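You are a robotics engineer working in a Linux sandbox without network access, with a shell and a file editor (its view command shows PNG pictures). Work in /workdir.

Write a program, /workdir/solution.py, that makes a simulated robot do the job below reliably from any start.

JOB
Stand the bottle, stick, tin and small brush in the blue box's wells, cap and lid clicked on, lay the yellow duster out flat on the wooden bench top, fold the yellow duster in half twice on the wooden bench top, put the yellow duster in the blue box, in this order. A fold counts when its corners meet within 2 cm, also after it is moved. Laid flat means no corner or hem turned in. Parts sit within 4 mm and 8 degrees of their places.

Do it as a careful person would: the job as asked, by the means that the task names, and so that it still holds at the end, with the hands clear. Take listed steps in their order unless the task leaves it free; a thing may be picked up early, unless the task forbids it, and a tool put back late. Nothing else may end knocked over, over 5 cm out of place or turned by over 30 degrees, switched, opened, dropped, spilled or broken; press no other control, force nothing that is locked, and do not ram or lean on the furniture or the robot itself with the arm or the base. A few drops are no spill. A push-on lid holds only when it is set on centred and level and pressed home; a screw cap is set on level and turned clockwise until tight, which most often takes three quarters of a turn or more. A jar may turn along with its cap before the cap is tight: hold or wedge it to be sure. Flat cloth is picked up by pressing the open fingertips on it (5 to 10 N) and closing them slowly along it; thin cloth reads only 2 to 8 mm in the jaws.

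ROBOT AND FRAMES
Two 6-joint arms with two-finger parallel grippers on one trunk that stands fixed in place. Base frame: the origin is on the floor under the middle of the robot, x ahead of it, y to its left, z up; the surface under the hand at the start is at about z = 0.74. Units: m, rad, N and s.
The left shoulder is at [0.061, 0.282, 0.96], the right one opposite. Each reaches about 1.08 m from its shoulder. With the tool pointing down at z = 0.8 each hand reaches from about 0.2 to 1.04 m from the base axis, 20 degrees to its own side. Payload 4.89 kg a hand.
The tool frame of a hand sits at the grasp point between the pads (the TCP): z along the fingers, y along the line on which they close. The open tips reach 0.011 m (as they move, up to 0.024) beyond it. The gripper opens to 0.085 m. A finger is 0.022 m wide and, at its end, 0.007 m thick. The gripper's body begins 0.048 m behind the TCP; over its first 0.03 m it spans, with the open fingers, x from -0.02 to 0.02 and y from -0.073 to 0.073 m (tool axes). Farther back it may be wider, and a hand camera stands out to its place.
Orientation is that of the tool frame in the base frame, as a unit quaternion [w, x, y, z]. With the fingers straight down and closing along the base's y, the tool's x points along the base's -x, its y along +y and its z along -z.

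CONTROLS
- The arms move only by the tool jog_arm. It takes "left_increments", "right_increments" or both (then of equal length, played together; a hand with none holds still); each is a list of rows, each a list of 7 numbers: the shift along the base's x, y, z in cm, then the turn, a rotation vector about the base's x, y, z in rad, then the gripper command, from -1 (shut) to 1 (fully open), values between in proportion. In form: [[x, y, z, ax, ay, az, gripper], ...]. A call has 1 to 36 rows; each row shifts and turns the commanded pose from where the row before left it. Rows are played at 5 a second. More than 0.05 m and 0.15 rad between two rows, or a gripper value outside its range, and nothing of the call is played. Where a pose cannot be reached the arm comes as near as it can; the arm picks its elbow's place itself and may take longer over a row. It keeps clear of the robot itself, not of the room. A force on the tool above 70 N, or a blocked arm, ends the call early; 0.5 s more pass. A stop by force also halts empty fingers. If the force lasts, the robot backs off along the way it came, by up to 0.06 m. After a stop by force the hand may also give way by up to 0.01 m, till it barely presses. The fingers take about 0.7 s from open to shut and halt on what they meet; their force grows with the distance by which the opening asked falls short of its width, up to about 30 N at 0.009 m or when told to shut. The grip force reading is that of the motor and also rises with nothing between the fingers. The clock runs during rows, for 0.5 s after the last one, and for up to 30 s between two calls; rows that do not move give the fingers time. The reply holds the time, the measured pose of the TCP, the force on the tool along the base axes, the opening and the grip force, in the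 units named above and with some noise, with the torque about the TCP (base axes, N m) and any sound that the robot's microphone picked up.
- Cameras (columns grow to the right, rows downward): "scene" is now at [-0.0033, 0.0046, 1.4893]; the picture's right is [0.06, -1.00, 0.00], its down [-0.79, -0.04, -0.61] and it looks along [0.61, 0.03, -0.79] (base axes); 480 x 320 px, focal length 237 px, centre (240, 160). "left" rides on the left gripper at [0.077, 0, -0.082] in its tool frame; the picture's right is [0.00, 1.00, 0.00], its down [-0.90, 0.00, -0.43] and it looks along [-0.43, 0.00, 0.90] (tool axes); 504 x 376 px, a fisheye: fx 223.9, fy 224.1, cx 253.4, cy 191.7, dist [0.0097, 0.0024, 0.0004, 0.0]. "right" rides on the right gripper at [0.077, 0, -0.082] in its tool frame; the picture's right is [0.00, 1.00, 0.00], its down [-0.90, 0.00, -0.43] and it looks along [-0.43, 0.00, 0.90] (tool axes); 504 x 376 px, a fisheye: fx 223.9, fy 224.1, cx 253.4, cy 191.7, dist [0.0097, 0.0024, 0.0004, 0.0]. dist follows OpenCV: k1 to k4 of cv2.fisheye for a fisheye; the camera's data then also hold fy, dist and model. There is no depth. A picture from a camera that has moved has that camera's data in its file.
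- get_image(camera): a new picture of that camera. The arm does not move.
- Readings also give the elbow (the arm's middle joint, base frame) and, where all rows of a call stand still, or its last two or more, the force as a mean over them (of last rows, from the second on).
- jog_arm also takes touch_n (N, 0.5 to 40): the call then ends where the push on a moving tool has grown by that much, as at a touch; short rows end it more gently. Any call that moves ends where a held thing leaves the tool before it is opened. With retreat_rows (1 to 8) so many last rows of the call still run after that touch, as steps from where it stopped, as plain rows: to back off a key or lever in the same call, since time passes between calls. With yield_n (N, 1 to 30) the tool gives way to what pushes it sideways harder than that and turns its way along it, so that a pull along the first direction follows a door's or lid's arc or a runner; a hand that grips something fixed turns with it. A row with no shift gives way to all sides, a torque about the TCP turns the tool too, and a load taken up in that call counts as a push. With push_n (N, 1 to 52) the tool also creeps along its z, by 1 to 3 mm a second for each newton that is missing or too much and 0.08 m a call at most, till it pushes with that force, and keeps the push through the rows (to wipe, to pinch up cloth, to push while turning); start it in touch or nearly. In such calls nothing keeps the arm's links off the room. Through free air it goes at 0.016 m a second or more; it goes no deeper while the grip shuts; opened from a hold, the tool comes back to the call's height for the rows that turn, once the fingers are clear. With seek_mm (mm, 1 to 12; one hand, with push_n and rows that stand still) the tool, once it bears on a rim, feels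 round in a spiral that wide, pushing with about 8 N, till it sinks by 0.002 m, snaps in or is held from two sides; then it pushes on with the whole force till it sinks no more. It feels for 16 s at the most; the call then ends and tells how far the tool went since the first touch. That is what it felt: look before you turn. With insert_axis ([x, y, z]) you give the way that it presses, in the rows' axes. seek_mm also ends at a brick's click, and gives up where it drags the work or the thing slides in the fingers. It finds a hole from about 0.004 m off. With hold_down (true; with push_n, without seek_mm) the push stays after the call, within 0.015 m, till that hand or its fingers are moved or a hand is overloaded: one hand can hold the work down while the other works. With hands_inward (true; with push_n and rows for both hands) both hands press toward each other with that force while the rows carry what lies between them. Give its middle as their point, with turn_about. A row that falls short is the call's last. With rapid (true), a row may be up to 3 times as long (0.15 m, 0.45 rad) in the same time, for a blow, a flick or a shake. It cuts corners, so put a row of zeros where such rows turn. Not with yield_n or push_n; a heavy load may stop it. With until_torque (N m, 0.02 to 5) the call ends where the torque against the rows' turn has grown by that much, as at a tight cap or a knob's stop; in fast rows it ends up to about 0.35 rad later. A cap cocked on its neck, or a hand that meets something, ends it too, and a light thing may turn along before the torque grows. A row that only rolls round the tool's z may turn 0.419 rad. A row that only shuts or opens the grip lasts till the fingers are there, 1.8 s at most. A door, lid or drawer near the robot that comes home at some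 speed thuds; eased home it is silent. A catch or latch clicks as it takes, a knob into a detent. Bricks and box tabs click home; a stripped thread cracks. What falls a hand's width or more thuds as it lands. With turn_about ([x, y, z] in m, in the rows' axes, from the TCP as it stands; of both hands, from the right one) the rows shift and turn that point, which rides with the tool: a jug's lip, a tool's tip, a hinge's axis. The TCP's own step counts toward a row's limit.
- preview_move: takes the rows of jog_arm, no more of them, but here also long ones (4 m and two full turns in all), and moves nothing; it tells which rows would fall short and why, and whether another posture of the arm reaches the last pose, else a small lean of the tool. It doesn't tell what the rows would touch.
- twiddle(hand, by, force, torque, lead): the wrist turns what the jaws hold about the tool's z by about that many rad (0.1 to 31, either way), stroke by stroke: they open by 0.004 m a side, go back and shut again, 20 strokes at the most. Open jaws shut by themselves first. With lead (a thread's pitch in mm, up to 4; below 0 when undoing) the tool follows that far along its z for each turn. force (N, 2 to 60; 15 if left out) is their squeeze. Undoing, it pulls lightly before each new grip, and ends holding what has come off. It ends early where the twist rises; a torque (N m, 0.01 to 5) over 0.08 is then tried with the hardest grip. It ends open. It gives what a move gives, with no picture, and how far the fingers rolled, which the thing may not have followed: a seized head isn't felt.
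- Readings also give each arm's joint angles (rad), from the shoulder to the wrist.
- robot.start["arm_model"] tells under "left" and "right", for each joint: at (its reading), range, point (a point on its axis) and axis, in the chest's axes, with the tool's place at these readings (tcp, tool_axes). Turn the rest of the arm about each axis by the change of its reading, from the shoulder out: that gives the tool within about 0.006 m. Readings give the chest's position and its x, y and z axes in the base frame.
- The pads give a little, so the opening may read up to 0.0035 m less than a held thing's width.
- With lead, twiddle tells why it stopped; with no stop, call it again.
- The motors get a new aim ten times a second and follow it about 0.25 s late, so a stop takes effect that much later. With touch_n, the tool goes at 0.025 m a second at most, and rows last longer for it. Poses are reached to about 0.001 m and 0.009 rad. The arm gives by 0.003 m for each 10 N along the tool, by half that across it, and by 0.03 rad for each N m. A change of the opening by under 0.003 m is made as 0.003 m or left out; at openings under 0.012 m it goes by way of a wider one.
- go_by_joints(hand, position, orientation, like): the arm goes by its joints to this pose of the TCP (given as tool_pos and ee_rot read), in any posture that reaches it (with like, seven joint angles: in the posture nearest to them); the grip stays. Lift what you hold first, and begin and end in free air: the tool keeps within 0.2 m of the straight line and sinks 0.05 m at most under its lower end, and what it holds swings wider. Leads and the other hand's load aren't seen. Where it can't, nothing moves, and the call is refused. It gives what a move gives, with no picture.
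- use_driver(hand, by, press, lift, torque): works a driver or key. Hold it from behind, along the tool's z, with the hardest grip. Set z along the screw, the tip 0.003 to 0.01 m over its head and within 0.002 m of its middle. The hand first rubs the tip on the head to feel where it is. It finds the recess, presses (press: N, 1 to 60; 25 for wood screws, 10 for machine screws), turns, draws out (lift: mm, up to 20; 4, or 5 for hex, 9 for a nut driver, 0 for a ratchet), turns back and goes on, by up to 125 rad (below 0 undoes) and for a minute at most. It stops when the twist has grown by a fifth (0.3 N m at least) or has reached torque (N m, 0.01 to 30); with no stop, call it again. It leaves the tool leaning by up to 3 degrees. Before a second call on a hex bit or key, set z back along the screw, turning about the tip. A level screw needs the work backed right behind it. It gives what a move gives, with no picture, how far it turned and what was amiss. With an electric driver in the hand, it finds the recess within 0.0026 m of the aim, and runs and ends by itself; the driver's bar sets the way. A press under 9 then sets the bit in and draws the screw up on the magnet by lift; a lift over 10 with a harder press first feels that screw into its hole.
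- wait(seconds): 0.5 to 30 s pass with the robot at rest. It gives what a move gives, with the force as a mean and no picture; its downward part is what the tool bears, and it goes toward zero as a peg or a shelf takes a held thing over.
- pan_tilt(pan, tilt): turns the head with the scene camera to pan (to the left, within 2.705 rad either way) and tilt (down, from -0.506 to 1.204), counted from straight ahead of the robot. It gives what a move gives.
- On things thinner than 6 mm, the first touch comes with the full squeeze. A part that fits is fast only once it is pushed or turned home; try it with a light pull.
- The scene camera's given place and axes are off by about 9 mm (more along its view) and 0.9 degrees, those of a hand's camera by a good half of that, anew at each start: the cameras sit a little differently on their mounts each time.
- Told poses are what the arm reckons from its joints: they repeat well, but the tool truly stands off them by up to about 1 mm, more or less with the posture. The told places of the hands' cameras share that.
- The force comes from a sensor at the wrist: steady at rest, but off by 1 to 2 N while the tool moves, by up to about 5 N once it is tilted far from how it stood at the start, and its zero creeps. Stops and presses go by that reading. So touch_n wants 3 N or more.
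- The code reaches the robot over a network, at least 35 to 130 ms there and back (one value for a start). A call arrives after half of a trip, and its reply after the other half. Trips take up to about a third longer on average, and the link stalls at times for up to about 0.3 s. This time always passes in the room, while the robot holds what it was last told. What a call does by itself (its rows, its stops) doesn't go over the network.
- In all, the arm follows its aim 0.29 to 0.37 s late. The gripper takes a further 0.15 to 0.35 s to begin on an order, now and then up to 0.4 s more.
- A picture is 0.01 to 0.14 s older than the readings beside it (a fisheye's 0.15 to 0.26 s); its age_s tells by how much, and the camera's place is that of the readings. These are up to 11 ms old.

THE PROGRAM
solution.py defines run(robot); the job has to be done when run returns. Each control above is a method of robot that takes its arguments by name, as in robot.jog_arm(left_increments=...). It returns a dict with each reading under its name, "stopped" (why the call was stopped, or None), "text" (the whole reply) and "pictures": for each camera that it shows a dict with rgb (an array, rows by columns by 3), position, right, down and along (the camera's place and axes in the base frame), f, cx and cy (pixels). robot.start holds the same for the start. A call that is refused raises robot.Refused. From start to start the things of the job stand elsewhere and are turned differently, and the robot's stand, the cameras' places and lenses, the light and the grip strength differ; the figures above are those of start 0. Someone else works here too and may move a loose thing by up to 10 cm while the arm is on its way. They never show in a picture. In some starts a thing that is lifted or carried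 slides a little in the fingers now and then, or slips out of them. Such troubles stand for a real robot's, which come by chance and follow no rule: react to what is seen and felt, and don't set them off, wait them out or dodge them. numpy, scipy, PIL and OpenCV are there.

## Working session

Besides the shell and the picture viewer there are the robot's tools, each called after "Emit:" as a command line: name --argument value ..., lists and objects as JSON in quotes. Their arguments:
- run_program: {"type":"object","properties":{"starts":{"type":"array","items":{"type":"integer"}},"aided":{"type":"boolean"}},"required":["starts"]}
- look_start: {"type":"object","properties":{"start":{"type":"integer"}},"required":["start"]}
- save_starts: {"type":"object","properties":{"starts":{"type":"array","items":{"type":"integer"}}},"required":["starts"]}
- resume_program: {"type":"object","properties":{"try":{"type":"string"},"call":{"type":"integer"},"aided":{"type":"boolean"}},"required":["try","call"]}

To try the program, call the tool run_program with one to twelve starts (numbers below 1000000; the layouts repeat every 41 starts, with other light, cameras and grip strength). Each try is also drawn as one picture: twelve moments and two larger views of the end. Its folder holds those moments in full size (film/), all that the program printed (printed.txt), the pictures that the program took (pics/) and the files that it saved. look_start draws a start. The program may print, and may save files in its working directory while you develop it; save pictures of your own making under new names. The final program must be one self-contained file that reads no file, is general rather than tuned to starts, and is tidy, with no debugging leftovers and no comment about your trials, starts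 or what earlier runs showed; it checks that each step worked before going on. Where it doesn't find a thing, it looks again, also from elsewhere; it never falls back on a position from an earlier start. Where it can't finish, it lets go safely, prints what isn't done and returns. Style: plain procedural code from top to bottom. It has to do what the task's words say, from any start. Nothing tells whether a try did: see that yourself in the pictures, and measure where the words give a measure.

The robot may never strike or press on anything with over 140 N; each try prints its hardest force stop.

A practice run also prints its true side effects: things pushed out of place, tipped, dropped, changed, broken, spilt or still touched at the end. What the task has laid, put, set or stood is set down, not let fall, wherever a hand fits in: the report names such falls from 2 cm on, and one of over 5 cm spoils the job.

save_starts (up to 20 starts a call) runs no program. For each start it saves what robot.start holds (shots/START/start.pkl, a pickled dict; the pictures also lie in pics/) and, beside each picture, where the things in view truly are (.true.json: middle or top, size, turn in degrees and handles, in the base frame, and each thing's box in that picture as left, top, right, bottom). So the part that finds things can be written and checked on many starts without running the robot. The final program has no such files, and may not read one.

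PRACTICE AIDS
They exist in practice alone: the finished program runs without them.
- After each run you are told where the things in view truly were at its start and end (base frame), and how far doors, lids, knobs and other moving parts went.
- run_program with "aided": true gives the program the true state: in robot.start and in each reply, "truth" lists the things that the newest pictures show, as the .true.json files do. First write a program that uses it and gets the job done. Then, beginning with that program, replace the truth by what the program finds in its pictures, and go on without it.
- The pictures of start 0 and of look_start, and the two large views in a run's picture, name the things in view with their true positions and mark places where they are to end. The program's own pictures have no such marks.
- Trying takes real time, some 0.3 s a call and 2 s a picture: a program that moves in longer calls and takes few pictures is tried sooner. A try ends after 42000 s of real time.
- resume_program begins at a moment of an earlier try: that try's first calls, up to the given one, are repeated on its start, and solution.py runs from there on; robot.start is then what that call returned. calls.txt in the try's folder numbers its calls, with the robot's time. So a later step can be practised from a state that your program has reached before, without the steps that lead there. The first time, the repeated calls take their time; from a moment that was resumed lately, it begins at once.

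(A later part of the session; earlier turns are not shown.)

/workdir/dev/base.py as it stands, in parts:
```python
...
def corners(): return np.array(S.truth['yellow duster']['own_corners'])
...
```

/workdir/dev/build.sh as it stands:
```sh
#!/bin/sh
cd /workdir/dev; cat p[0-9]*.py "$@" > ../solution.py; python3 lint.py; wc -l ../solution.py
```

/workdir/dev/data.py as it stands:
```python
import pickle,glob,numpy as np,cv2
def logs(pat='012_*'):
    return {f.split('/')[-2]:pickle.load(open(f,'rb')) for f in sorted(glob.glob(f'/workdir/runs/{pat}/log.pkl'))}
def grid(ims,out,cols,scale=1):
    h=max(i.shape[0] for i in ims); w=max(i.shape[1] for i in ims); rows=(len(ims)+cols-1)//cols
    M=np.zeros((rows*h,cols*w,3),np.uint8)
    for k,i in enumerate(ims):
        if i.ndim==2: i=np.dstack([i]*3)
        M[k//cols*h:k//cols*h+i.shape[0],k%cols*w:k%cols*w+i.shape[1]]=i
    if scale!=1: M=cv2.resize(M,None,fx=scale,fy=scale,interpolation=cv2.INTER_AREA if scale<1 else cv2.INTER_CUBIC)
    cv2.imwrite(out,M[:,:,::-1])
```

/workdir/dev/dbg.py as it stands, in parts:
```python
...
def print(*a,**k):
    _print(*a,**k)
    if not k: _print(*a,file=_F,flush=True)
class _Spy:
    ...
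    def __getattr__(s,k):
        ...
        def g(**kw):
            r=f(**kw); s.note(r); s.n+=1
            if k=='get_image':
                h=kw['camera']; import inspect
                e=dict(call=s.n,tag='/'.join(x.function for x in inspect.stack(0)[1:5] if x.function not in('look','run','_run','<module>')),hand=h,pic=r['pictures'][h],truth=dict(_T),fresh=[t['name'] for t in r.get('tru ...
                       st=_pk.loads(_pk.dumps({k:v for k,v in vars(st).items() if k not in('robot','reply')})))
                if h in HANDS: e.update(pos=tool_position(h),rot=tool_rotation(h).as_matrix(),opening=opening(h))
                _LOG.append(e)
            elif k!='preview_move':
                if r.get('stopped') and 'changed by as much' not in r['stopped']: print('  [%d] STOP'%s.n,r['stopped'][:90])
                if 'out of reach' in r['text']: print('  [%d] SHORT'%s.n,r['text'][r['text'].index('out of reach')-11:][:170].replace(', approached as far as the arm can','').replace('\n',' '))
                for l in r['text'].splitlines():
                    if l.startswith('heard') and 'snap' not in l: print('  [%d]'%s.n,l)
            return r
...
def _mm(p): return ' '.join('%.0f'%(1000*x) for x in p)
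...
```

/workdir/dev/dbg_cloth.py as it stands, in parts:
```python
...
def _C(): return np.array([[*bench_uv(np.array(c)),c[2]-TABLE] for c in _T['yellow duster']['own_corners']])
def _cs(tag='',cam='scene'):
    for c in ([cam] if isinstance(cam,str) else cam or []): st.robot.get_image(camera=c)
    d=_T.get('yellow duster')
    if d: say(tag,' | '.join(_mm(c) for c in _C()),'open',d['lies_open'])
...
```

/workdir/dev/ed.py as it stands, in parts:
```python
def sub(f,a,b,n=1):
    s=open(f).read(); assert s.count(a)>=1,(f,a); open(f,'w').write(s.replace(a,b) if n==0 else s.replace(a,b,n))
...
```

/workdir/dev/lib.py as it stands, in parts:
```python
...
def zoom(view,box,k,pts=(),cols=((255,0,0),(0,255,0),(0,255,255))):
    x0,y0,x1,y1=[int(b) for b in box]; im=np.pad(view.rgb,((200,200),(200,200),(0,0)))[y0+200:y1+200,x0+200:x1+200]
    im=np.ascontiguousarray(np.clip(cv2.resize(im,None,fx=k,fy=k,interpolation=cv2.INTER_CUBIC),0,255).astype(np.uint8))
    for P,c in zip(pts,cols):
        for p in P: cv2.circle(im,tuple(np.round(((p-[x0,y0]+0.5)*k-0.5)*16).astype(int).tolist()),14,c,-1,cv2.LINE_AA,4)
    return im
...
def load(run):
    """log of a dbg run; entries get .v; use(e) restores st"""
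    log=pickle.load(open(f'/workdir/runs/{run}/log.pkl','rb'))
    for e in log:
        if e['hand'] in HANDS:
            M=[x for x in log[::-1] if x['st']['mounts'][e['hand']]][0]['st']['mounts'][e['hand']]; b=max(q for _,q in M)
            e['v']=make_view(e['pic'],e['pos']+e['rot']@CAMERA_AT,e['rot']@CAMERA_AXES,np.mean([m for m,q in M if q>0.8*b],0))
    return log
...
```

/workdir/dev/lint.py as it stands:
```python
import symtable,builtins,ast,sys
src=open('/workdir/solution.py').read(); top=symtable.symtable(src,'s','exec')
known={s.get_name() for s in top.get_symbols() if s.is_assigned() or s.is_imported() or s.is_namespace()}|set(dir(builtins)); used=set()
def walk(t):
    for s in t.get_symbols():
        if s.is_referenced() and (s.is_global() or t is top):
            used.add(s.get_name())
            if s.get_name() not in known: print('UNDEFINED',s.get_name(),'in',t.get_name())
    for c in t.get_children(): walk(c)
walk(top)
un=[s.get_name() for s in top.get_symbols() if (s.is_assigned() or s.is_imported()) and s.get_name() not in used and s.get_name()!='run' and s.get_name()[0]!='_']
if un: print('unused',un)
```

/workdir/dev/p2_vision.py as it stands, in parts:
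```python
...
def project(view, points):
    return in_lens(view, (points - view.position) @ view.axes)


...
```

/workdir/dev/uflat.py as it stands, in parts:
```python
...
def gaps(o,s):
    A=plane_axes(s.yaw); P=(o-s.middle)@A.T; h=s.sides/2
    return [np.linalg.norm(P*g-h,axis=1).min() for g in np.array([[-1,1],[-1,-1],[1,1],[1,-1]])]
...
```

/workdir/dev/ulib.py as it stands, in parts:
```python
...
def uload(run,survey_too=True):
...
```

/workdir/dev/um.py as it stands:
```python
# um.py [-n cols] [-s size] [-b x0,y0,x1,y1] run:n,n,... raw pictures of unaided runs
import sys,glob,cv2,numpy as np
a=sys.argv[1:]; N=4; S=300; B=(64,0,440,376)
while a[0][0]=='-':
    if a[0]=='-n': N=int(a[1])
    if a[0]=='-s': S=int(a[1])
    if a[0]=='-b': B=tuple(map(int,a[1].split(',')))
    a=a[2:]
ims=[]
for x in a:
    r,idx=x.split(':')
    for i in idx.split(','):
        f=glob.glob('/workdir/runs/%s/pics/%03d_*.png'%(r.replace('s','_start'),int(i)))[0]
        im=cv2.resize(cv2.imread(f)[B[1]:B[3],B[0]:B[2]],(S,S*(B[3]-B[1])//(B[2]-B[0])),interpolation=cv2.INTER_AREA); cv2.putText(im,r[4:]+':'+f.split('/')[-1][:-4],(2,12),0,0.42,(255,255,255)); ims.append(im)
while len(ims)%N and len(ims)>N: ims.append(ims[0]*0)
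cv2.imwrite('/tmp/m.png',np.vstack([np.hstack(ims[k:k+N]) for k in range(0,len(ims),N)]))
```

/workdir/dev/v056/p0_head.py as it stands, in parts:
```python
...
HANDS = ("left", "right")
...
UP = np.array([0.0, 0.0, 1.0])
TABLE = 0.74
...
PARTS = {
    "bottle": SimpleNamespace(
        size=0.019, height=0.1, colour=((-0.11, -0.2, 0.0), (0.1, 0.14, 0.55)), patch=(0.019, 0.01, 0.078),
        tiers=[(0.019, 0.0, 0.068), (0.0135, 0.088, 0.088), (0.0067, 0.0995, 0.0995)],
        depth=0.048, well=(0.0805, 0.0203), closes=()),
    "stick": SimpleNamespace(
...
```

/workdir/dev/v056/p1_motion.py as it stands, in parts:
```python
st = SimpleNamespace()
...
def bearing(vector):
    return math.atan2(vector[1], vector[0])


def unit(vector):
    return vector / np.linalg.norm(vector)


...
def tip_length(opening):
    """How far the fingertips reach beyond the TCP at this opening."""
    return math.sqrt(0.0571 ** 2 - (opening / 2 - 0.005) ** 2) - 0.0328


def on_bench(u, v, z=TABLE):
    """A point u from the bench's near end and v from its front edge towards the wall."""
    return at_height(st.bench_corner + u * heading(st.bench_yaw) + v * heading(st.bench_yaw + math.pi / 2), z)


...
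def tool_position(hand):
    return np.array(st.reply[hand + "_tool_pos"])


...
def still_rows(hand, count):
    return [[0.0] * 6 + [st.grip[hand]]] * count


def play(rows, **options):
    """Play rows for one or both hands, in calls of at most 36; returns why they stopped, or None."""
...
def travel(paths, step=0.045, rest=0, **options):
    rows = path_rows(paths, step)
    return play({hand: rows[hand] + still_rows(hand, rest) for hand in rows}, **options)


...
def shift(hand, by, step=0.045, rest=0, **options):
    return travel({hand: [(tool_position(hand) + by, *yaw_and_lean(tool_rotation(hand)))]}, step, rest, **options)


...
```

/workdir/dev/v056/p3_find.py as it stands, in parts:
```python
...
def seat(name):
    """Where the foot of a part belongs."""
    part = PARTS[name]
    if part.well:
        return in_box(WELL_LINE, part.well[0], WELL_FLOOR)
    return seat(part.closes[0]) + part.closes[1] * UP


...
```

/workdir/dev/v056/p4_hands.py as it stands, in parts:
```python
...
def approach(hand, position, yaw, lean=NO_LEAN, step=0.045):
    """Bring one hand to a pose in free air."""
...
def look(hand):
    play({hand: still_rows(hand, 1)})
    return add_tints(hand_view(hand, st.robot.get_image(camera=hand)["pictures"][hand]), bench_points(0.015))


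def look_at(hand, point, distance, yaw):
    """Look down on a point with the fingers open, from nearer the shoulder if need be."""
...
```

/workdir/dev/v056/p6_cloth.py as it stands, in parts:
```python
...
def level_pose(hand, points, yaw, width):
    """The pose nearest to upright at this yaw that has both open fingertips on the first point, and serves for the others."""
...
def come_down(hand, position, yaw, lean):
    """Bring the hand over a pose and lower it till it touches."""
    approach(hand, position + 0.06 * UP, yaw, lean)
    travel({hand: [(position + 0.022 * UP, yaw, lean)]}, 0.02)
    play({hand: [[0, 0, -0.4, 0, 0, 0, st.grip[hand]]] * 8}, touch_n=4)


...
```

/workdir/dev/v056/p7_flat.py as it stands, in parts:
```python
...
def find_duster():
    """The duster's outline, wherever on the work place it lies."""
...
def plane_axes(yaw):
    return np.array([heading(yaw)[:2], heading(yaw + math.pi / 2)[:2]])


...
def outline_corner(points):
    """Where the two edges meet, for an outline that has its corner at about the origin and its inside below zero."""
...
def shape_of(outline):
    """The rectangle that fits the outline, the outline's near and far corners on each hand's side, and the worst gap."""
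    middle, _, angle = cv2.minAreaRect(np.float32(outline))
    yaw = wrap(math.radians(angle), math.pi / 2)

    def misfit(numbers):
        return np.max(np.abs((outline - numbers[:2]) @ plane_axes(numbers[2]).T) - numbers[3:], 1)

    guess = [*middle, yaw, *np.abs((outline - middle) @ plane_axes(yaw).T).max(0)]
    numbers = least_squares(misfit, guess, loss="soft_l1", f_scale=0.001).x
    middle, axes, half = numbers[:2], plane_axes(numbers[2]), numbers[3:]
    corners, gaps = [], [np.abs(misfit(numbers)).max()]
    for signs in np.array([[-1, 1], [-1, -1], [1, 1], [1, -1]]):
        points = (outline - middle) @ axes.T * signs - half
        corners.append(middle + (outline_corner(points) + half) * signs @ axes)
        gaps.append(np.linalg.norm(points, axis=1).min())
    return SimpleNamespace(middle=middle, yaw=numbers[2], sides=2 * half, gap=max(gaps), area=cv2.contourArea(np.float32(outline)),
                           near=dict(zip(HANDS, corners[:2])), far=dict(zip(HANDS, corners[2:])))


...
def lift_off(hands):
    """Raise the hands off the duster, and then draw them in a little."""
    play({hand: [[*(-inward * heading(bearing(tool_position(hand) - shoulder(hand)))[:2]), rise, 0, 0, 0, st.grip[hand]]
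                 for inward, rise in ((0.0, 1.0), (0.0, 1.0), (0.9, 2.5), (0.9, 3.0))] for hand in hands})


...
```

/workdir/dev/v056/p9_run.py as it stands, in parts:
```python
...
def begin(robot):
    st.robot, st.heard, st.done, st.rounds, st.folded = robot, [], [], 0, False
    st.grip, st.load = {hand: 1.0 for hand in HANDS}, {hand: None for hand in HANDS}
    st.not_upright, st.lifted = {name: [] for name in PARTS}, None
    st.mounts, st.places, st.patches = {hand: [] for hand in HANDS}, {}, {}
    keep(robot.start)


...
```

View /tmp/m.png

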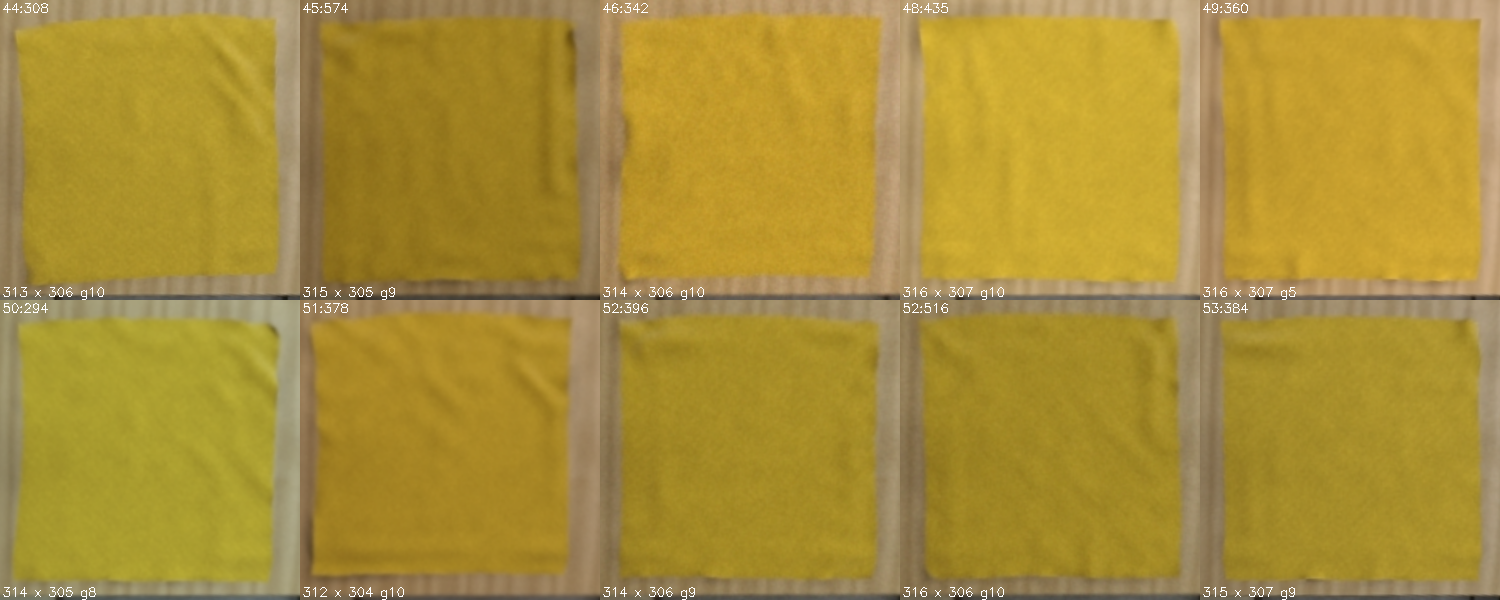

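```bash
cd /workdir/dev; cat > t45.py <<'EOF'
from lib import *
last=None
for r,i,o,C,op in pickle.load(open('/tmp/outl.pkl','rb')):
    s=shape_of(o)
    if s.area>0.08 and o[:,0].min()>0.012 and s.gap>0.009:
        A=plane_axes(s.yaw); P=(o-s.middle)@A.T; h=s.sides/2; Q=(C[:,:2]-s.middle)@A.T; t=''
        for nm,g in zip(('nL','nR','fL','fR'),np.array([[-1,1],[-1,-1],[1,1],[1,-1]])):
            gap=np.linalg.norm(P*g-h,axis=1).min(); k=np.argmax((Q*g).sum(1))
            if gap>0.0095: t+=' %s#%d g%.0f in(%.0f %.0f) z%.0f'%(nm,k,1000*gap,*(1000*(h-Q[k]*g)),1000*C[k,2])
        print(r[:3]+'s'+r[9:],i,'%.0fx%.0f g%.0f'%(*(1000*s.sides),1000*s.gap),op,t)
EOF
python3 t45.py
```

```text
051s11 36 312x255 g48 0.82  fL#0 g20 in(42 -45) z5
051s12 62 307x274 g24 0.85  nR#3 g10 in(1 14) z15 fL#1 g23 in(48 -9) z11
051s12 72 315x305 g19 0.96  fR#1 g19 in(22 18) z11
051s14 43 311x298 g10 0.93  fR#1 g10 in(17 -4) z8
051s15 43 311x286 g26 0.89  nL#1 g26 in(12 65) z5 fL#0 g16 in(21 -22) z1
051s16 48 310x292 g37 0.89  nL#3 g15 in(3 6) z5 fL#0 g18 in(34 8) z1 fR#1 g37 in(65 17) z7
051s19 37 312x262 g33 0.83  nL#3 g14 in(44 -38) z1
051s23 37 314x303 g10 0.96  nL#3 g10 in(6 4) z13
055s12 52 312x293 g18 0.91  fL#3 g18 in(16 4) z1
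055s12 57 314x304 g19 0.96  fR#3 g19 in(20 -2) z1
055s12 79 312x260 g14 0.81  fL#0 g14 in(36 47) z5
055s15 82 313x304 g15 0.98  nR#1 g15 in(8 16) z12
055s16 63 313x304 g9 0.95 
055s21 68 313x302 g10 0.95 
055s28 43 311x273 g31 0.85  nL#1 g22 in(6 80) z2 fL#0 g22 in(33 -35) z2
055s6 92 311x300 g11 0.94 
055s7 70 315x306 g11 0.99  fR#3 g11 in(5 3) z1
055s8 62 313x294 g43 0.9  fL#3 g43 in(60 17) z1
055s8 67 313x305 g13 0.98  fR#3 g13 in(8 7) z1
048s10 50 312x306 g12 0.97  nR#1 g12 in(8 12) z11
048s18 50 314x305 g16 0.95  fR#3 g13 in(12 26) z12
048s18 53 314x304 g15 0.96  fR#3 g13 in(13 24) z12
048s18 56 314x305 g15 0.96  fR#3 g14 in(14 24) z11
048s26 68 315x308 g20 0.97  fR#3 g20 in(22 10) z11
048s26 71 315x308 g21 0.98  fR#3 g21 in(24 10) z11
048s26 74 315x308 g18 0.97  fR#3 g18 in(20 8) z11
048s3 48 307x275 g37 0.85  nL#0 g37 in(-22 43) z1 nR#3 g11 in(6 18) z18 fL#1 g21 in(30 -26) z1
048s3 51 316x306 g12 0.98  nL#3 g11 in(14 13) z9 fR#1 g12 in(8 -2) z1
048s32 47 311x298 g16 0.93  fL#1 g16 in(22 10) z12
048s32 50 316x306 g15 0.98  fR#1 g15 in(21 9) z12
048s32 53 315x308 g14 0.99  nR#1 g14 in(12 16) z7
048s32 63 312x304 g14 0.96  fL#1 g14 in(26 11) z1
048s5 41 313x302 g9 0.96 
```

```bash
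cd /workdir/dev; cat > ucall.py <<'EOF'
# ucall.py RUN pic : call number and time of that picture; prints st constants for a resume
from ulib import *
r=sys.argv[1]; E=uload(r); k=sorted(E).index(int(sys.argv[2]))
print([l for l in open(f'/workdir/runs/{r}/calls.txt') if 'get_image' in l][k])
open('dbg_res.py','w').write('''
def _resume(robot):
    begin(robot); st.rounds=1; st.done=list(PARTS)
    st.bench_corner,st.bench_yaw,st.box,st.box_yaw=np.array(%r),%r,np.array(%r),%r
    st.mounts={h:[(np.array(m),q) for m,q in v]*5 for h,v in %r.items()}
    st.places={name:(seat(name),st.box_yaw) for name in st.done}
'''%(st.bench_corner.tolist(),float(st.bench_yaw),st.box.tolist(),float(st.box_yaw),{h:[(m.tolist(),q) for m,q in v] for h,v in st.mounts.items()}))
EOF
python3 ucall.py 056_start54 294
cat > /tmp/e.py <<'EOF'
from ed import *
sub('p7_flat.py','''    corners, gaps = [], [np.abs(misfit(numbers)).max()]
    for signs in np.array([[-1, 1], [-1, -1], [1, 1], [1, -1]]):
        points = (outline - middle) @ axes.T * signs - half
        corners.append(middle + (outline_corner(points) + half) * signs @ axes)
        gaps.append(np.linalg.norm(points, axis=1).min())
    return SimpleNamespace(middle=middle, yaw=numbers[2], sides=2 * half, gap=max(gaps), area=cv2.contourArea(np.float32(outline)),
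                           near=dict(zip(HANDS, corners[:2])), far=dict(zip(HANDS, corners[2:])))''',
'''    corners, gaps = [], []
    for signs in np.array([[-1, 1], [-1, -1], [1, 1], [1, -1]]):
        points = (outline - middle) @ axes.T * signs - half
        corners.append(middle + (outline_corner(points) + half) * signs @ axes)
        gaps.append((np.linalg.norm(points, axis=1).min(), middle + half * signs @ axes))
    return SimpleNamespace(middle=middle, yaw=numbers[2], sides=2 * half, area=cv2.contourArea(np.float32(outline)),
                           near=dict(zip(HANDS, corners[:2])), far=dict(zip(HANDS, corners[2:])),
                           corner_gaps=gaps, gap=max(np.abs(misfit(numbers)).max(), *(gap for gap, _ in gaps)))''')
EOF
PYTHONPATH=. python3 /tmp/e.py
cat > x1.py <<'EOF'
def _see(tag):
    s=shape_of(find_duster()); C=_C()
    print(tag,_mm(s.sides),'gaps',_mm([g for g,_ in s.corner_gaps]),'|',' | '.join(_mm(c) for c in C),_T['yellow duster']['lies_open']); return s
def _close(c):
    look_at('left',on_bench(*(c-[0.03,0])),0.09,st.bench_yaw)
def _run(robot):
    _resume(robot); s=_see('before')
    for mode in (0,1,2):
        gap,c=max(s.corner_gaps,key=lambda x:x[0]); out=unit(c-s.middle)
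        if mode==0: _close(c)
        st.grip['left']=-1.0
        a,b=c-(0.03+2*gap)*out,c-0.016*out
        come_down('left',*level_pose('left',[on_bench(*a),on_bench(*b)],st.bench_yaw+bearing(out)+math.pi/2,0.0))
        print('touch z',tool_position('left')[2]-TABLE-tip_length(0),st.reply['left_ft_force'])
        shift('left',0.0025*UP)
        shift('left',on_bench(*b)-on_bench(*a),0.006); print('swept',st.reply['left_ft_force']); look('left')
        if mode: play({'left':still_rows('left',12)},push_n=(0,10,30)[mode])
        lift_off(['left']); _close(c); s=_see('after %d'%mode)
        if max(g for g,_ in s.corner_gaps)<0.008: break
EOF
./build.sh dbg.py dbg_cloth.py dbg_res.py x1.py
```

```text
256 440.6 s get_image

1995 ../solution.py
```

Emit:
resume_program --try "056_start54" --call 256 --aided true

```text
start 54: the program ran to its end; ended at 512 s after 50 calls; force stops 0; side effects: none; picture: runs/058_start54/film.png
truly, at the start (base frame, m): cleaner bottle middle [0.48, 0.116, 0.79], turned -97.0 degrees; filler stick middle [0.649, -0.08, 0.769], turned 32.0 degrees; wax tin middle [0.769, 0.101, 0.759], turned 51.0 degrees; seam brush middle [0.683, -0.026, 0.757], turned 1.0 degrees; bottle cap middle [0.552, 0.162, 0.753], turned -112.0 degrees; tin lid middle [0.771, -0.267, 0.745], turned -127.0 degrees; yellow duster middle [0.631, 0.104, 0.757], its own corners [[0.654, 0.16, 0.75], [0.726, 0.146, 0.744], [0.559, 0.045, 0.741], [0.534, 0.107, 0.741]], 26% lying open; wooden bench top top [1.029, -0.343, 0.74], turned -45.0 degrees; blue box top [0.436, -0.082, 0.744], turned -45.0 degrees; care kit box middle [0.463, -0.11, 0.756], turned -45.0 degrees; green tray middle [0.601, -0.361, 0.752], turned -45.0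 degrees
truly, at the end (base frame, m): cleaner bottle middle [0.601, -0.135, 0.804], turned -18.0 degrees; filler stick middle [0.565, -0.17, 0.783], turned 168.0 degrees; wax tin middle [0.526, -0.208, 0.773], turned 110.0 degrees; seam brush middle [0.483, -0.251, 0.771], turned -45.0 degrees; bottle cap middle [0.601, -0.135, 0.846], turned -16.0 degrees; tin lid middle [0.526, -0.208, 0.79], turned -82.0 degrees; yellow duster middle [0.707, 0.132, 0.741], its own corners [[0.925, 0.139, 0.741], [0.712, -0.068, 0.741], [0.493, 0.134, 0.741], [0.698, 0.353, 0.741]], 97% lying open; wooden bench top top [1.029, -0.343, 0.74], turned -45.0 degrees; blue box top [0.437, -0.083, 0.744], turned -45.0 degrees; green tray middle [0.601, -0.361, 0.752], turned -45.0 degrees
before 312 306 gaps 2 10 6 18 | 328 672 1 | 317 378 1 | 26 364 1 | 16 661 1 0.96
touch z 0.0011193354469201042 [-0.2, -0.1, 1.9]
swept [0.0, 0.1, 0.2]
after 0 311 309 gaps 3 10 5 14 | 334 665 1 | 328 369 1 | 31 357 1 | 22 656 1 0.97
touch z 0.0010193354469201152 [-0.3, 0.0, 2.2]
swept [-0.1, 0.0, 0.0]
after 1 312 308 gaps 3 10 5 13 | 334 665 1 | 330 368 1 | 31 357 1 | 22 656 1 0.97
touch z 0.0011193354469201042 [-0.3, -0.4, 1.6]
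swept [-0.6, 0.0, 0.2]
after 2 312 309 gaps 2 10 5 13 | 334 665 1 | 330 368 1 | 32 356 1 | 22 656 1 0.97
```

```bash
cd /workdir/dev; ls ../runs/058_start54/pics/*.png | sed 's/.*pics\///;s/.png//' | tr '\n' ' '; rm -f /tmp/m.png; python3 - <<'EOF'
import cv2,glob,numpy as np
fs=sorted(glob.glob('/workdir/runs/058_start54/pics/*left.png'))
fs=[f for f in fs if '/000_' not in f][:8]
ims=[cv2.imread(f)[20:340,92:412] for f in fs]
cv2.imwrite('/tmp/m.png',np.vstack([np.hstack(ims[:4]),np.hstack(ims[4:8])]))
EOF
```

```text
295_left 298_left 301_left 309_left 313_left 316_left 324_left 329_left 332_left 340_left 345_left 348_left 
```

View /tmp/m.png

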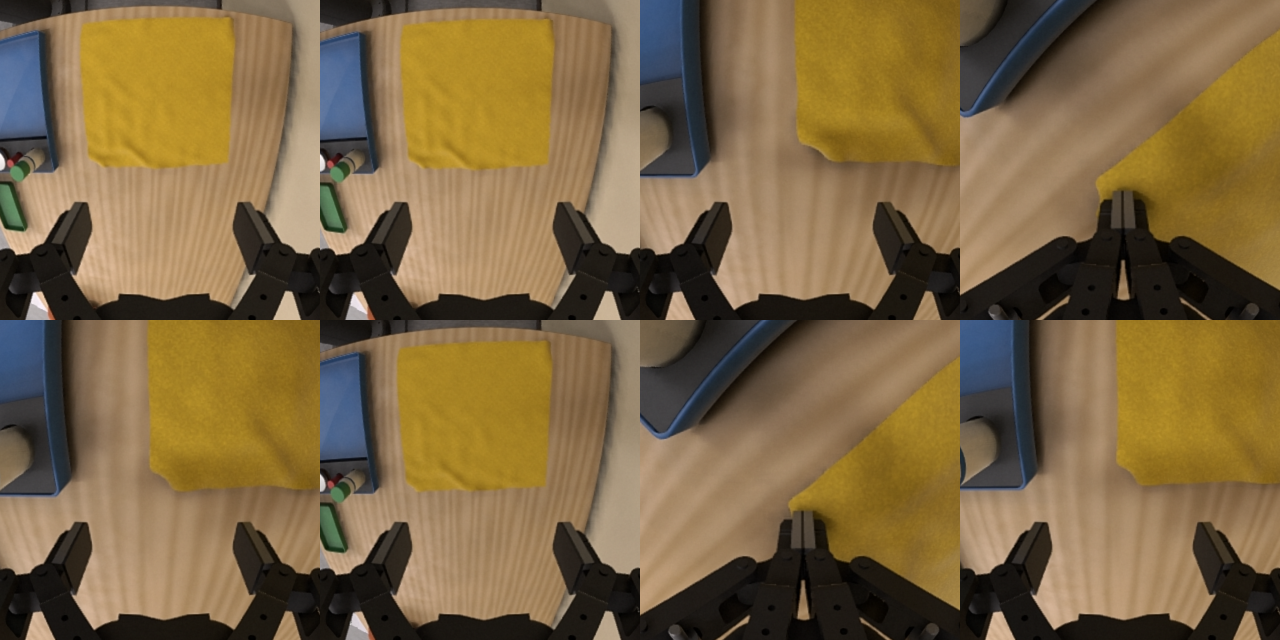

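```bash
cd /workdir/dev
cat > x1.py <<'EOF'
def _see(tag):
    s=shape_of(find_duster()); C=_C()
    print(tag,_mm(s.sides),'gaps',_mm([g for g,_ in s.corner_gaps]),'|',' | '.join(_mm(c) for c in C),_T['yellow duster']['lies_open']); return s
def _close(c):
    look_at('left',on_bench(*(c-[0.03,0])),0.09,st.bench_yaw)
def _stroke(c,out,stations,step):
    pos,yaw,lean=level_pose('left',[on_bench(*(c-0.03*out))],st.bench_yaw+bearing(out),0.0)
    P=[(pos+on_bench(*(c-d*out),z)-on_bench(*(c-0.03*out),0),yaw,lean) for d,z in stations]
    approach('left',P[0][0]+0.03*UP,yaw,lean); travel({'left':P[:1]},0.015); travel({'left':P[1:]},step)
def _run(robot):
    _resume(robot); s=_see('before')
    for mode in (0,1,1):
        gap,c=max(s.corner_gaps,key=lambda x:x[0]); out=unit(c-s.middle)
        st.grip['left']=-1.0
        if mode==0: _stroke(c,out,[(0.03+2*gap,0.004),(0.016,0.004)],0.006)
        else:
            _stroke(c,out,[(gap-0.003,0.016),(gap+0.025,0.003)],0.004); _cs('rolled','left')
            o=(on_bench(*out)-on_bench(0,0))*0.4
            play({'left':still_rows('left',5)+[[*o,0,0,0,-1.0]]*5},push_n=5); _cs('pulled','left')
        lift_off(['left']); _close(c); s=_see('after %d'%mode)
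        if max(g for g,_ in s.corner_gaps[2:])<0.008: break
EOF
./build.sh dbg.py dbg_cloth.py dbg_res.py x1.py
```

```text
1997 ../solution.py
```

Emit:
resume_program --try "056_start54" --call 256 --aided true

```text
start 54: the program ran to its end; ended at 497 s after 39 calls; force stops 0; side effects: none; picture: runs/059_start54/film.png
truly, at the start (base frame, m): cleaner bottle middle [0.48, 0.116, 0.79], turned -97.0 degrees; filler stick middle [0.649, -0.08, 0.769], turned 32.0 degrees; wax tin middle [0.769, 0.101, 0.759], turned 51.0 degrees; seam brush middle [0.683, -0.026, 0.757], turned 1.0 degrees; bottle cap middle [0.552, 0.162, 0.753], turned -112.0 degrees; tin lid middle [0.771, -0.267, 0.745], turned -127.0 degrees; yellow duster middle [0.631, 0.104, 0.757], its own corners [[0.654, 0.16, 0.75], [0.726, 0.146, 0.744], [0.559, 0.045, 0.741], [0.534, 0.107, 0.741]], 26% lying open; wooden bench top top [1.029, -0.343, 0.74], turned -45.0 degrees; blue box top [0.436, -0.082, 0.744], turned -45.0 degrees; care kit box middle [0.463, -0.11, 0.756], turned -45.0 degrees; green tray middle [0.601, -0.361, 0.752], turned -45.0 degrees
truly, at the end (base frame, m): cleaner bottle middle [0.601, -0.135, 0.804], turned -18.0 degrees; filler stick middle [0.565, -0.17, 0.783], turned 168.0 degrees; wax tin middle [0.526, -0.208, 0.773], turned 110.0 degrees; seam brush middle [0.483, -0.251, 0.771], turned -45.0 degrees; bottle cap middle [0.601, -0.135, 0.846], turned -16.0 degrees; tin lid middle [0.526, -0.208, 0.79], turned -82.0 degrees; yellow duster middle [0.709, 0.105, 0.741], its own corners [[0.927, 0.116, 0.741], [0.716, -0.095, 0.741], [0.495, 0.105, 0.741], [0.697, 0.327, 0.741]], 98% lying open; wooden bench top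 top [1.029, -0.343, 0.74], turned -45.0 degrees; blue box top [0.437, -0.083, 0.744], turned -45.0 degrees; green tray middle [0.601, -0.361, 0.752], turned -45.0 degrees; care kit box middle [0.464, -0.11, 0.756], turned -45.0 degrees
before 312 306 gaps 2 10 4 19 | 328 672 1 | 317 378 1 | 26 364 1 | 16 661 1 0.96
after 0 313 307 gaps 2 11 7 13 | 328 672 1 | 324 374 1 | 26 363 1 | 16 661 1 0.98
after 1 311 310 gaps 3 9 6 12 | 339 662 1 | 338 363 1 | 41 349 1 | 28 649 1 0.98
after 1 310 310 gaps 2 11 5 12 | 352 650 1 | 352 352 1 | 54 337 1 | 40 637 1 0.98
```

```bash
cd /workdir/dev; grep -E 'rolled|pulled' ../runs/059_start54/say.txt; rm -f /tmp/m.png; python3 - <<'EOF'
from lib import *
log=load('059_start54'); ims=[]
for e in log:
    if e['pos'][2]<0.9 and e['opening']>0.08:
        C=np.array(e['truth']['yellow duster']['own_corners'][1]); p=project(e['v'],C)
        ims.append(zoom(e['v'],(p[0]-50,p[1]-65,p[0]+70,p[1]+35),3,[[p]]))
    elif e['pos'][2]<0.9:
        C=np.array(e['truth']['yellow duster']['own_corners'][1]); p=project(e['v'],C)
        ims.append(zoom(e['v'],(p[0]-60,p[1]-50,p[0]+60,p[1]+50),3,[[p]]))
ims+=[ims[0]*0]*(8-len(ims))
cv2.imwrite('/tmp/m.png',np.vstack([np.hstack([i[:297,:357] for i in ims[k:k+4]]) for k in (0,4)])[...,::-1])
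EOF
```

```text
[17 466s p3] rolled 328 672 1 | 324 374 1 | 26 363 1 | 16 661 1 open 0.98
[19 469s p4] pulled 339 662 1 | 340 361 1 | 41 349 1 | 28 649 1 open 0.98
[30 485s p7] rolled 339 662 1 | 338 363 1 | 41 349 1 | 28 649 1 open 0.98
[32 488s p8] pulled 352 650 1 | 353 349 1 | 54 337 1 | 40 637 1 open 0.98
```

View /tmp/m.png

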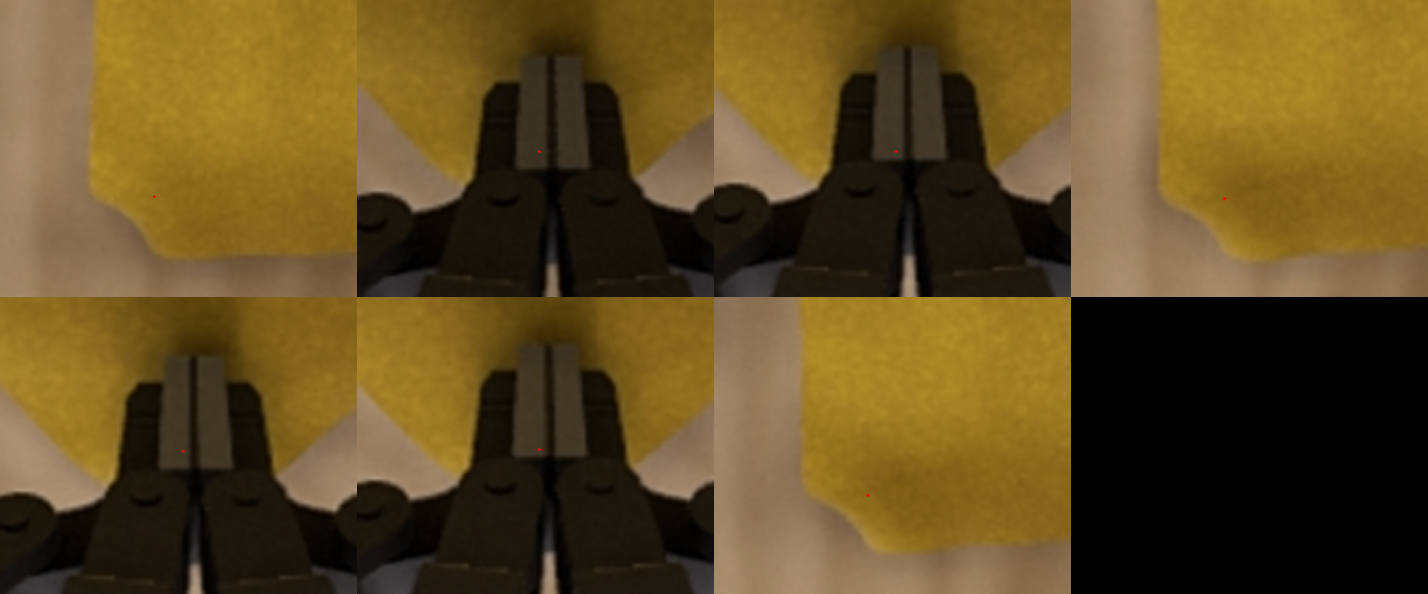

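```bash
cd /workdir/runs; for r in 048_start18 048_start26 048_start32; do echo $r; grep -hE 'see_duster|pinch|lift_and' $r/say.txt | cut -c1-125 | head -${N:-17}; done
```

```text
048_start18
[142 255s p23] pinch left 157 389 -6.87 op 0.002
[229 406s p36] see_duster  134 505 8 | 182 561 1 | 171 375 1 | 116 416 1 open 0.24
[233 424s p36] pinch left 170 534 -2.16 op 0.0028
[238 439s p37] see_duster  125 579 30 | -5 698 33 | 211 575 1 | 231 440 4 open 0.35
[246 460s p37] pinch left 222 468 1.99 op 0.0015
[251 476s p38] see_duster  123 471 27 | 366 530 10 | 174 464 4 | -5 684 23 open 0.49
[255 486s p38] pinch right 260 548 -2.95 op 0.0144
[258 493s p39] lift_and_stretch 0.292 95 286 172 | 136 197 207 | 78 243 306 | -79 486 272 open 0.25
[265 506s p40] see_duster  213 414 9 | 357 404 28 | 275 452 21 | 123 682 23 open 0.37
[269 516s p40] pinch right 235 450 1.83 op 0.0015
[279 539s p41] see_duster  296 383 34 | 135 438 1 | 285 456 3 | 143 467 14 open 0.21
[283 552s p41] pinch left 287 395 2.3 op 0.002
[288 569s p42] see_duster  7 689 71 | 235 616 1 | 308 461 2 | 153 470 19 open 0.41
[292 579s p42] pinch right 208 494 3.14 op 0.002
[295 587s p43] lift_and_stretch 0.311 -76 498 319 | -12 438 72 | 158 222 134 | 66 319 201 open 0.14
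[302 601s p44] see_duster  126 691 71 | 43 500 10 | 317 356 1 | 223 463 6 open 0.55
[306 610s p44] pinch right 85 499 1.12 op 0.0028
048_start26
[194 334s p29] see_duster  130 488 10 | 191 529 4 | 144 340 1 | 82 366 1 open 0.27
[198 353s p29] pinch left 172 502 -2.34 op 0.006
[203 367s p30] see_duster  134 604 8 | -5 696 29 | 188 533 21 | 156 418 5 open 0.31
[211 388s p30] pinch left 180 453 1.68 op 0.0081
[216 404s p31] see_duster  209 498 5 | 286 440 2 | 192 554 1 | -8 694 1 open 0.44
[220 414s p31] pinch right 185 472 -3.13 op 0.0039
[223 420s p32] lift_and_stretch 0.290 34 358 70 | 190 205 217 | 55 333 152 | -91 484 254 open 0.17
[230 432s p33] see_duster  99 430 2 | 362 404 28 | 160 458 7 | 115 685 2 open 0.47
[234 441s p33] pinch right 134 448 1.37 op 0.0021
[237 448s p34] lift_and_stretch 0.243 323 368 293 | 342 435 47 | 344 452 245 | 320 667 277 open 0.12
[245 467s p35] see_duster  -8 376 -67 | 241 419 1 | 93 490 4 | -25 648 -90 open 0.5
[253 481s p36] see_duster  45 385 1 | 347 440 1 | 239 496 3 | -18 624 16 open 0.7
[257 491s p36] pinch left 57 420 0.19 op 0.0021
[261 503s p36] pinch right 317 470 -2.95 op 0.0021
[264 509s p37] lift_and_stretch 0.262 327 677 297 | 321 361 292 | 322 376 40 | 328 675 47 open 0.08
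[272 527s p38] see_duster  -3 669 -63 | -6 364 -62 | 248 366 1 | 245 675 1 open 0.81
[280 541s p39] see_duster  22 669 1 | 21 364 3 | 335 364 1 | 330 677 1 open 0.98
048_start32
[144 294s p27] pinch left 158 376 -6.29 op 0.0016
[235 462s p40] see_duster  128 520 12 | 191 556 1 | 133 375 1 | 80 409 1 open 0.24
[239 479s p40] pinch left 164 376 1.71 op 0.0044
[244 496s p41] see_duster  221 432 2 | 169 467 1 | 26 673 25 | 175 537 0 open 0.36
[252 518s p41] pinch left 237 455 2.01 op 0.0021
[257 535s p42] see_duster  7 686 35 | 116 598 1 | 293 438 1 | 143 577 1 open 0.35
[261 545s p42] pinch right 235 525 1.86 op 0.0023
[264 551s p43] lift_and_stretch 0.281 -63 485 284 | 59 389 188 | 191 226 224 | 71 343 116 open 0.16
[271 565s p44] see_duster  140 680 35 | 203 532 0 | 360 404 1 | 168 420 3 open 0.39
[275 575s p44] pinch right 198 447 1.65 op 0.0032
[278 580s p45] lift_and_stretch 0.246 329 663 317 | 325 665 186 | 365 410 44 | 312 371 296 open 0.13
[286 600s p46] see_duster  -15 659 -78 | 125 661 11 | 241 391 1 | -19 377 -62 open 0.63
[294 615s p47] see_duster  24 657 11 | 311 674 12 | 352 380 1 | 49 364 2 open 0.93
[298 626s p47] pinch left 73 395 0.06 op 0.0021
[302 638s p47] pinch right 335 412 -3.08 op 0.006
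[305 644s p48] lift_and_stretch 0.263 326 673 48 | 344 395 54 | 319 366 302 | 315 680 298 open 0.09
[313 664s p49] see_duster  243 676 7 | 233 387 13 | -9 370 -59 | -11 672 -62 open 0.8
```

```bash
cd /workdir/dev; rm -f /tmp/m.png; python3 ushow.py -n 4 -s 380 -c 0.2,0.5,0.22 056s54:225,235,250,265
```

```text
(no output)
```

View /tmp/m.png

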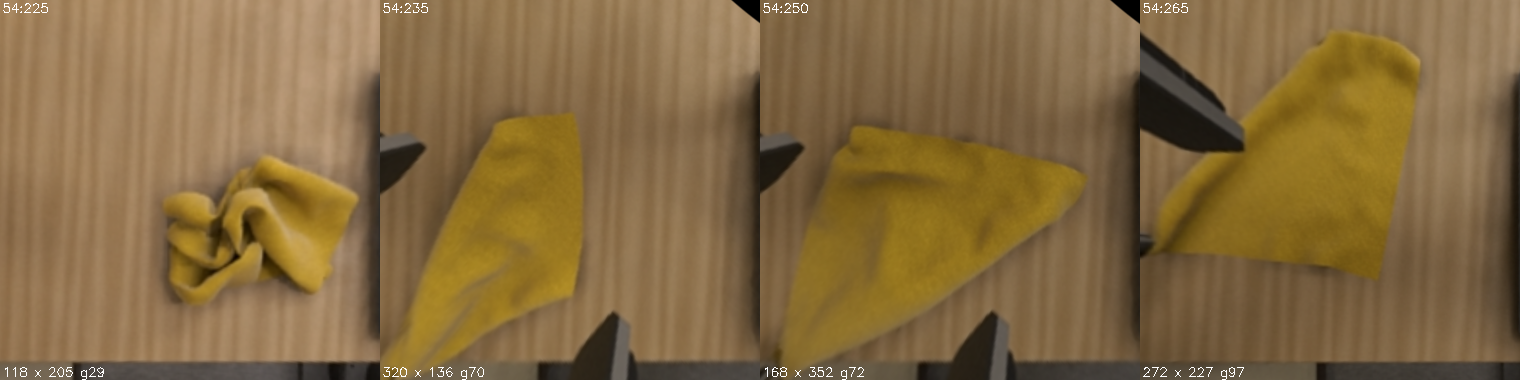

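```bash
cd /workdir/dev; cat > t46.py <<'EOF'
from lib import *
def cut(points):
    L=[]
    for k in (0,1):
        e=points[(points[:,k]>points[:,1-k])&(np.abs(points[:,1-k]+0.05)<0.025)]
        if len(e)<10: return 1,np.zeros(2)
        L.append(np.polyfit(e[:,1-k],e[:,k],1))
    c=np.linalg.solve([[1,-L[0][0]],[-L[1][0],1]],[L[0][1],L[1][1]])
    return (c.sum()-points.sum(1).max())/2**.5,c
R=[]
for r,i,o,C,op in pickle.load(open('/tmp/outl.pkl','rb')):
    s=shape_of(o)
    if s.area>0.088 and o[:,0].min()>0.008 and s.gap<0.03:
        A=plane_axes(s.yaw); P=(o-s.middle)@A.T; h=s.sides/2; Q=(C[:,:2]-s.middle)@A.T
        for nm,g in zip(('nL','nR','fL','fR'),np.array([[-1,1],[-1,-1],[1,1],[1,-1]])):
            p=P*g-h; gap=np.linalg.norm(p,axis=1).min(); k=np.argmax((Q*g).sum(1)); d,c=cut(p)
            near=p[np.linalg.norm(p,axis=1)<0.06]; hull=cv2.convexHull(np.float32(near))[:,0]
            tip=near[near.sum(1).argmax()]; local=near[np.linalg.norm(near-tip,axis=1)<0.03]; d2=(local.max(0).sum()-tip.sum())/2**.5
            true=(tip.sum()-(Q[k]*g-h).sum())/2**.5
            R.append((r[:3]+'s'+r[9:],i,nm,1000*gap,1000*d,1000*d2,1000*true,1000*C[k,2]))
for x in R:
    if x[3]>9.5 or x[4]>7 or x[5]>6.5 or x[6]>4: print('%s %d %s gap %.0f cut %.0f box %.0f | tip inside outline %.0f z %.0f'%x)
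A=np.array([x[3:] for x in R if x[6]<4 and x[7]<3]); print(len(A),np.percentile(A,[50,90,99],axis=0))
EOF
python3 t46.py
```

```text
051s11 41 nL gap 3 cut 7 box 6 | tip inside outline -0 z 1
051s11 41 fL gap 7 cut 7 box 8 | tip inside outline -1 z 1
051s12 67 nR gap 2 cut 7 box 7 | tip inside outline -1 z 1
051s12 67 fL gap 7 cut 3 box 9 | tip inside outline -6 z 1
051s12 67 fR gap 19 cut 11 box 13 | tip inside outline 9 z 11
051s12 72 nR gap 3 cut 7 box 7 | tip inside outline -3 z 1
051s12 72 fL gap 6 cut 3 box 8 | tip inside outline -4 z 1
051s12 72 fR gap 19 cut 11 box 13 | tip inside outline 9 z 11
051s14 43 nR gap 8 cut 6 box 7 | tip inside outline -3 z 1
051s14 43 fR gap 10 cut -1 box 7 | tip inside outline 0 z 8
051s19 42 nL gap 4 cut 8 box 7 | tip inside outline -4 z 1
051s19 42 fR gap 10 cut -1 box 3 | tip inside outline -5 z 2
051s21 44 fR gap 7 cut 6 box 7 | tip inside outline -5 z 1
051s23 37 nL gap 10 cut 5 box 9 | tip inside outline -2 z 13
051s23 37 fL gap 8 cut 6 box 8 | tip inside outline -4 z 1
051s7 49 nR gap 5 cut 8 box 7 | tip inside outline 2 z 12
055s12 52 nL gap 0 cut 8 box 7 | tip inside outline 4 z 12
055s12 52 fL gap 18 cut 6 box 6 | tip inside outline -3 z 1
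055s12 57 nR gap 4 cut 6 box 7 | tip inside outline 2 z 6
055s12 57 fR gap 19 cut 5 box 7 | tip inside outline -3 z 1
055s12 84 fR gap 8 cut 7 box 8 | tip inside outline -4 z 1
055s15 43 nR gap 7 cut 7 box 7 | tip inside outline -3 z 2
055s15 82 nL gap 1 cut 8 box 6 | tip inside outline -2 z 2
055s15 82 nR gap 15 cut 9 box 11 | tip inside outline 1 z 12
055s16 63 fR gap 9 cut 6 box 9 | tip inside outline -6 z 1
055s19 65 nL gap 2 cut 7 box 5 | tip inside outline -1 z 6
055s21 68 nL gap 8 cut -4 box 9 | tip inside outline -1 z 8
055s21 68 fR gap 6 cut 7 box 6 | tip inside outline -5 z 2
055s6 44 fR gap 7 cut 8 box 9 | tip inside outline -5 z 1
055s6 92 fR gap 5 cut 10 box 6 | tip inside outline -4 z 1
055s7 70 fR gap 11 cut 2 box 6 | tip inside outline -5 z 1
055s8 67 fR gap 13 cut 8 box 9 | tip inside outline -2 z 1
055s8 112 nL gap 11 cut 13 box 13 | tip inside outline 13 z 10
055s8 112 fR gap 14 cut 3 box 7 | tip inside outline 1 z 13
048s10 50 nL gap 4 cut 5 box 7 | tip inside outline -1 z 1
048s10 50 nR gap 12 cut 10 box 12 | tip inside outline 2 z 11
048s10 50 fL gap 7 cut -4 box 4 | tip inside outline 5 z 13
048s18 50 fR gap 13 cut 3 box 4 | tip inside outline 14 z 12
048s18 53 fR gap 13 cut 3 box 3 | tip inside outline 13 z 12
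048s18 56 fR gap 14 cut 2 box 4 | tip inside outline 13 z 11
048s26 68 fR gap 20 cut 6 box 13 | tip inside outline 3 z 11
048s26 71 fR gap 21 cut 6 box 13 | tip inside outline 4 z 11
048s26 74 fR gap 18 cut 8 box 14 | tip inside outline 2 z 11
048s3 51 nL gap 11 cut 10 box 11 | tip inside outline 8 z 9
048s3 51 fR gap 12 cut 4 box 7 | tip inside outline -6 z 1
048s32 47 nL gap 1 cut 12 box 8 | tip inside outline 2 z 11
048s32 47 fL gap 16 cut 9 box 11 | tip inside outline 8 z 12
048s32 47 fR gap 7 cut 5 box 7 | tip inside outline -2 z 1
048s32 50 fL gap 6 cut 13 box 11 | tip inside outline 5 z 12
048s32 50 fR gap 15 cut 8 box 11 | tip inside outline 6 z 12
048s32 53 nR gap 14 cut 12 box 12 | tip inside outline 6 z 7
048s32 53 fR gap 7 cut 8 box 8 | tip inside outline 0 z 7
048s32 63 nL gap 2 cut 8 box 6 | tip inside outline 1 z 8
048s32 63 fL gap 14 cut 11 box 13 | tip inside outline 12 z 1
048s5 41 fL gap 9 cut 5 box 7 | tip inside outline -5 z 1
107 [[ 4.36  4.46  5.02 -3.22  1.  ]
 [ 8.51  6.78  7.08 -0.51  1.  ]
 [18.14  8.4   9.22  0.45  2.  ]]
```

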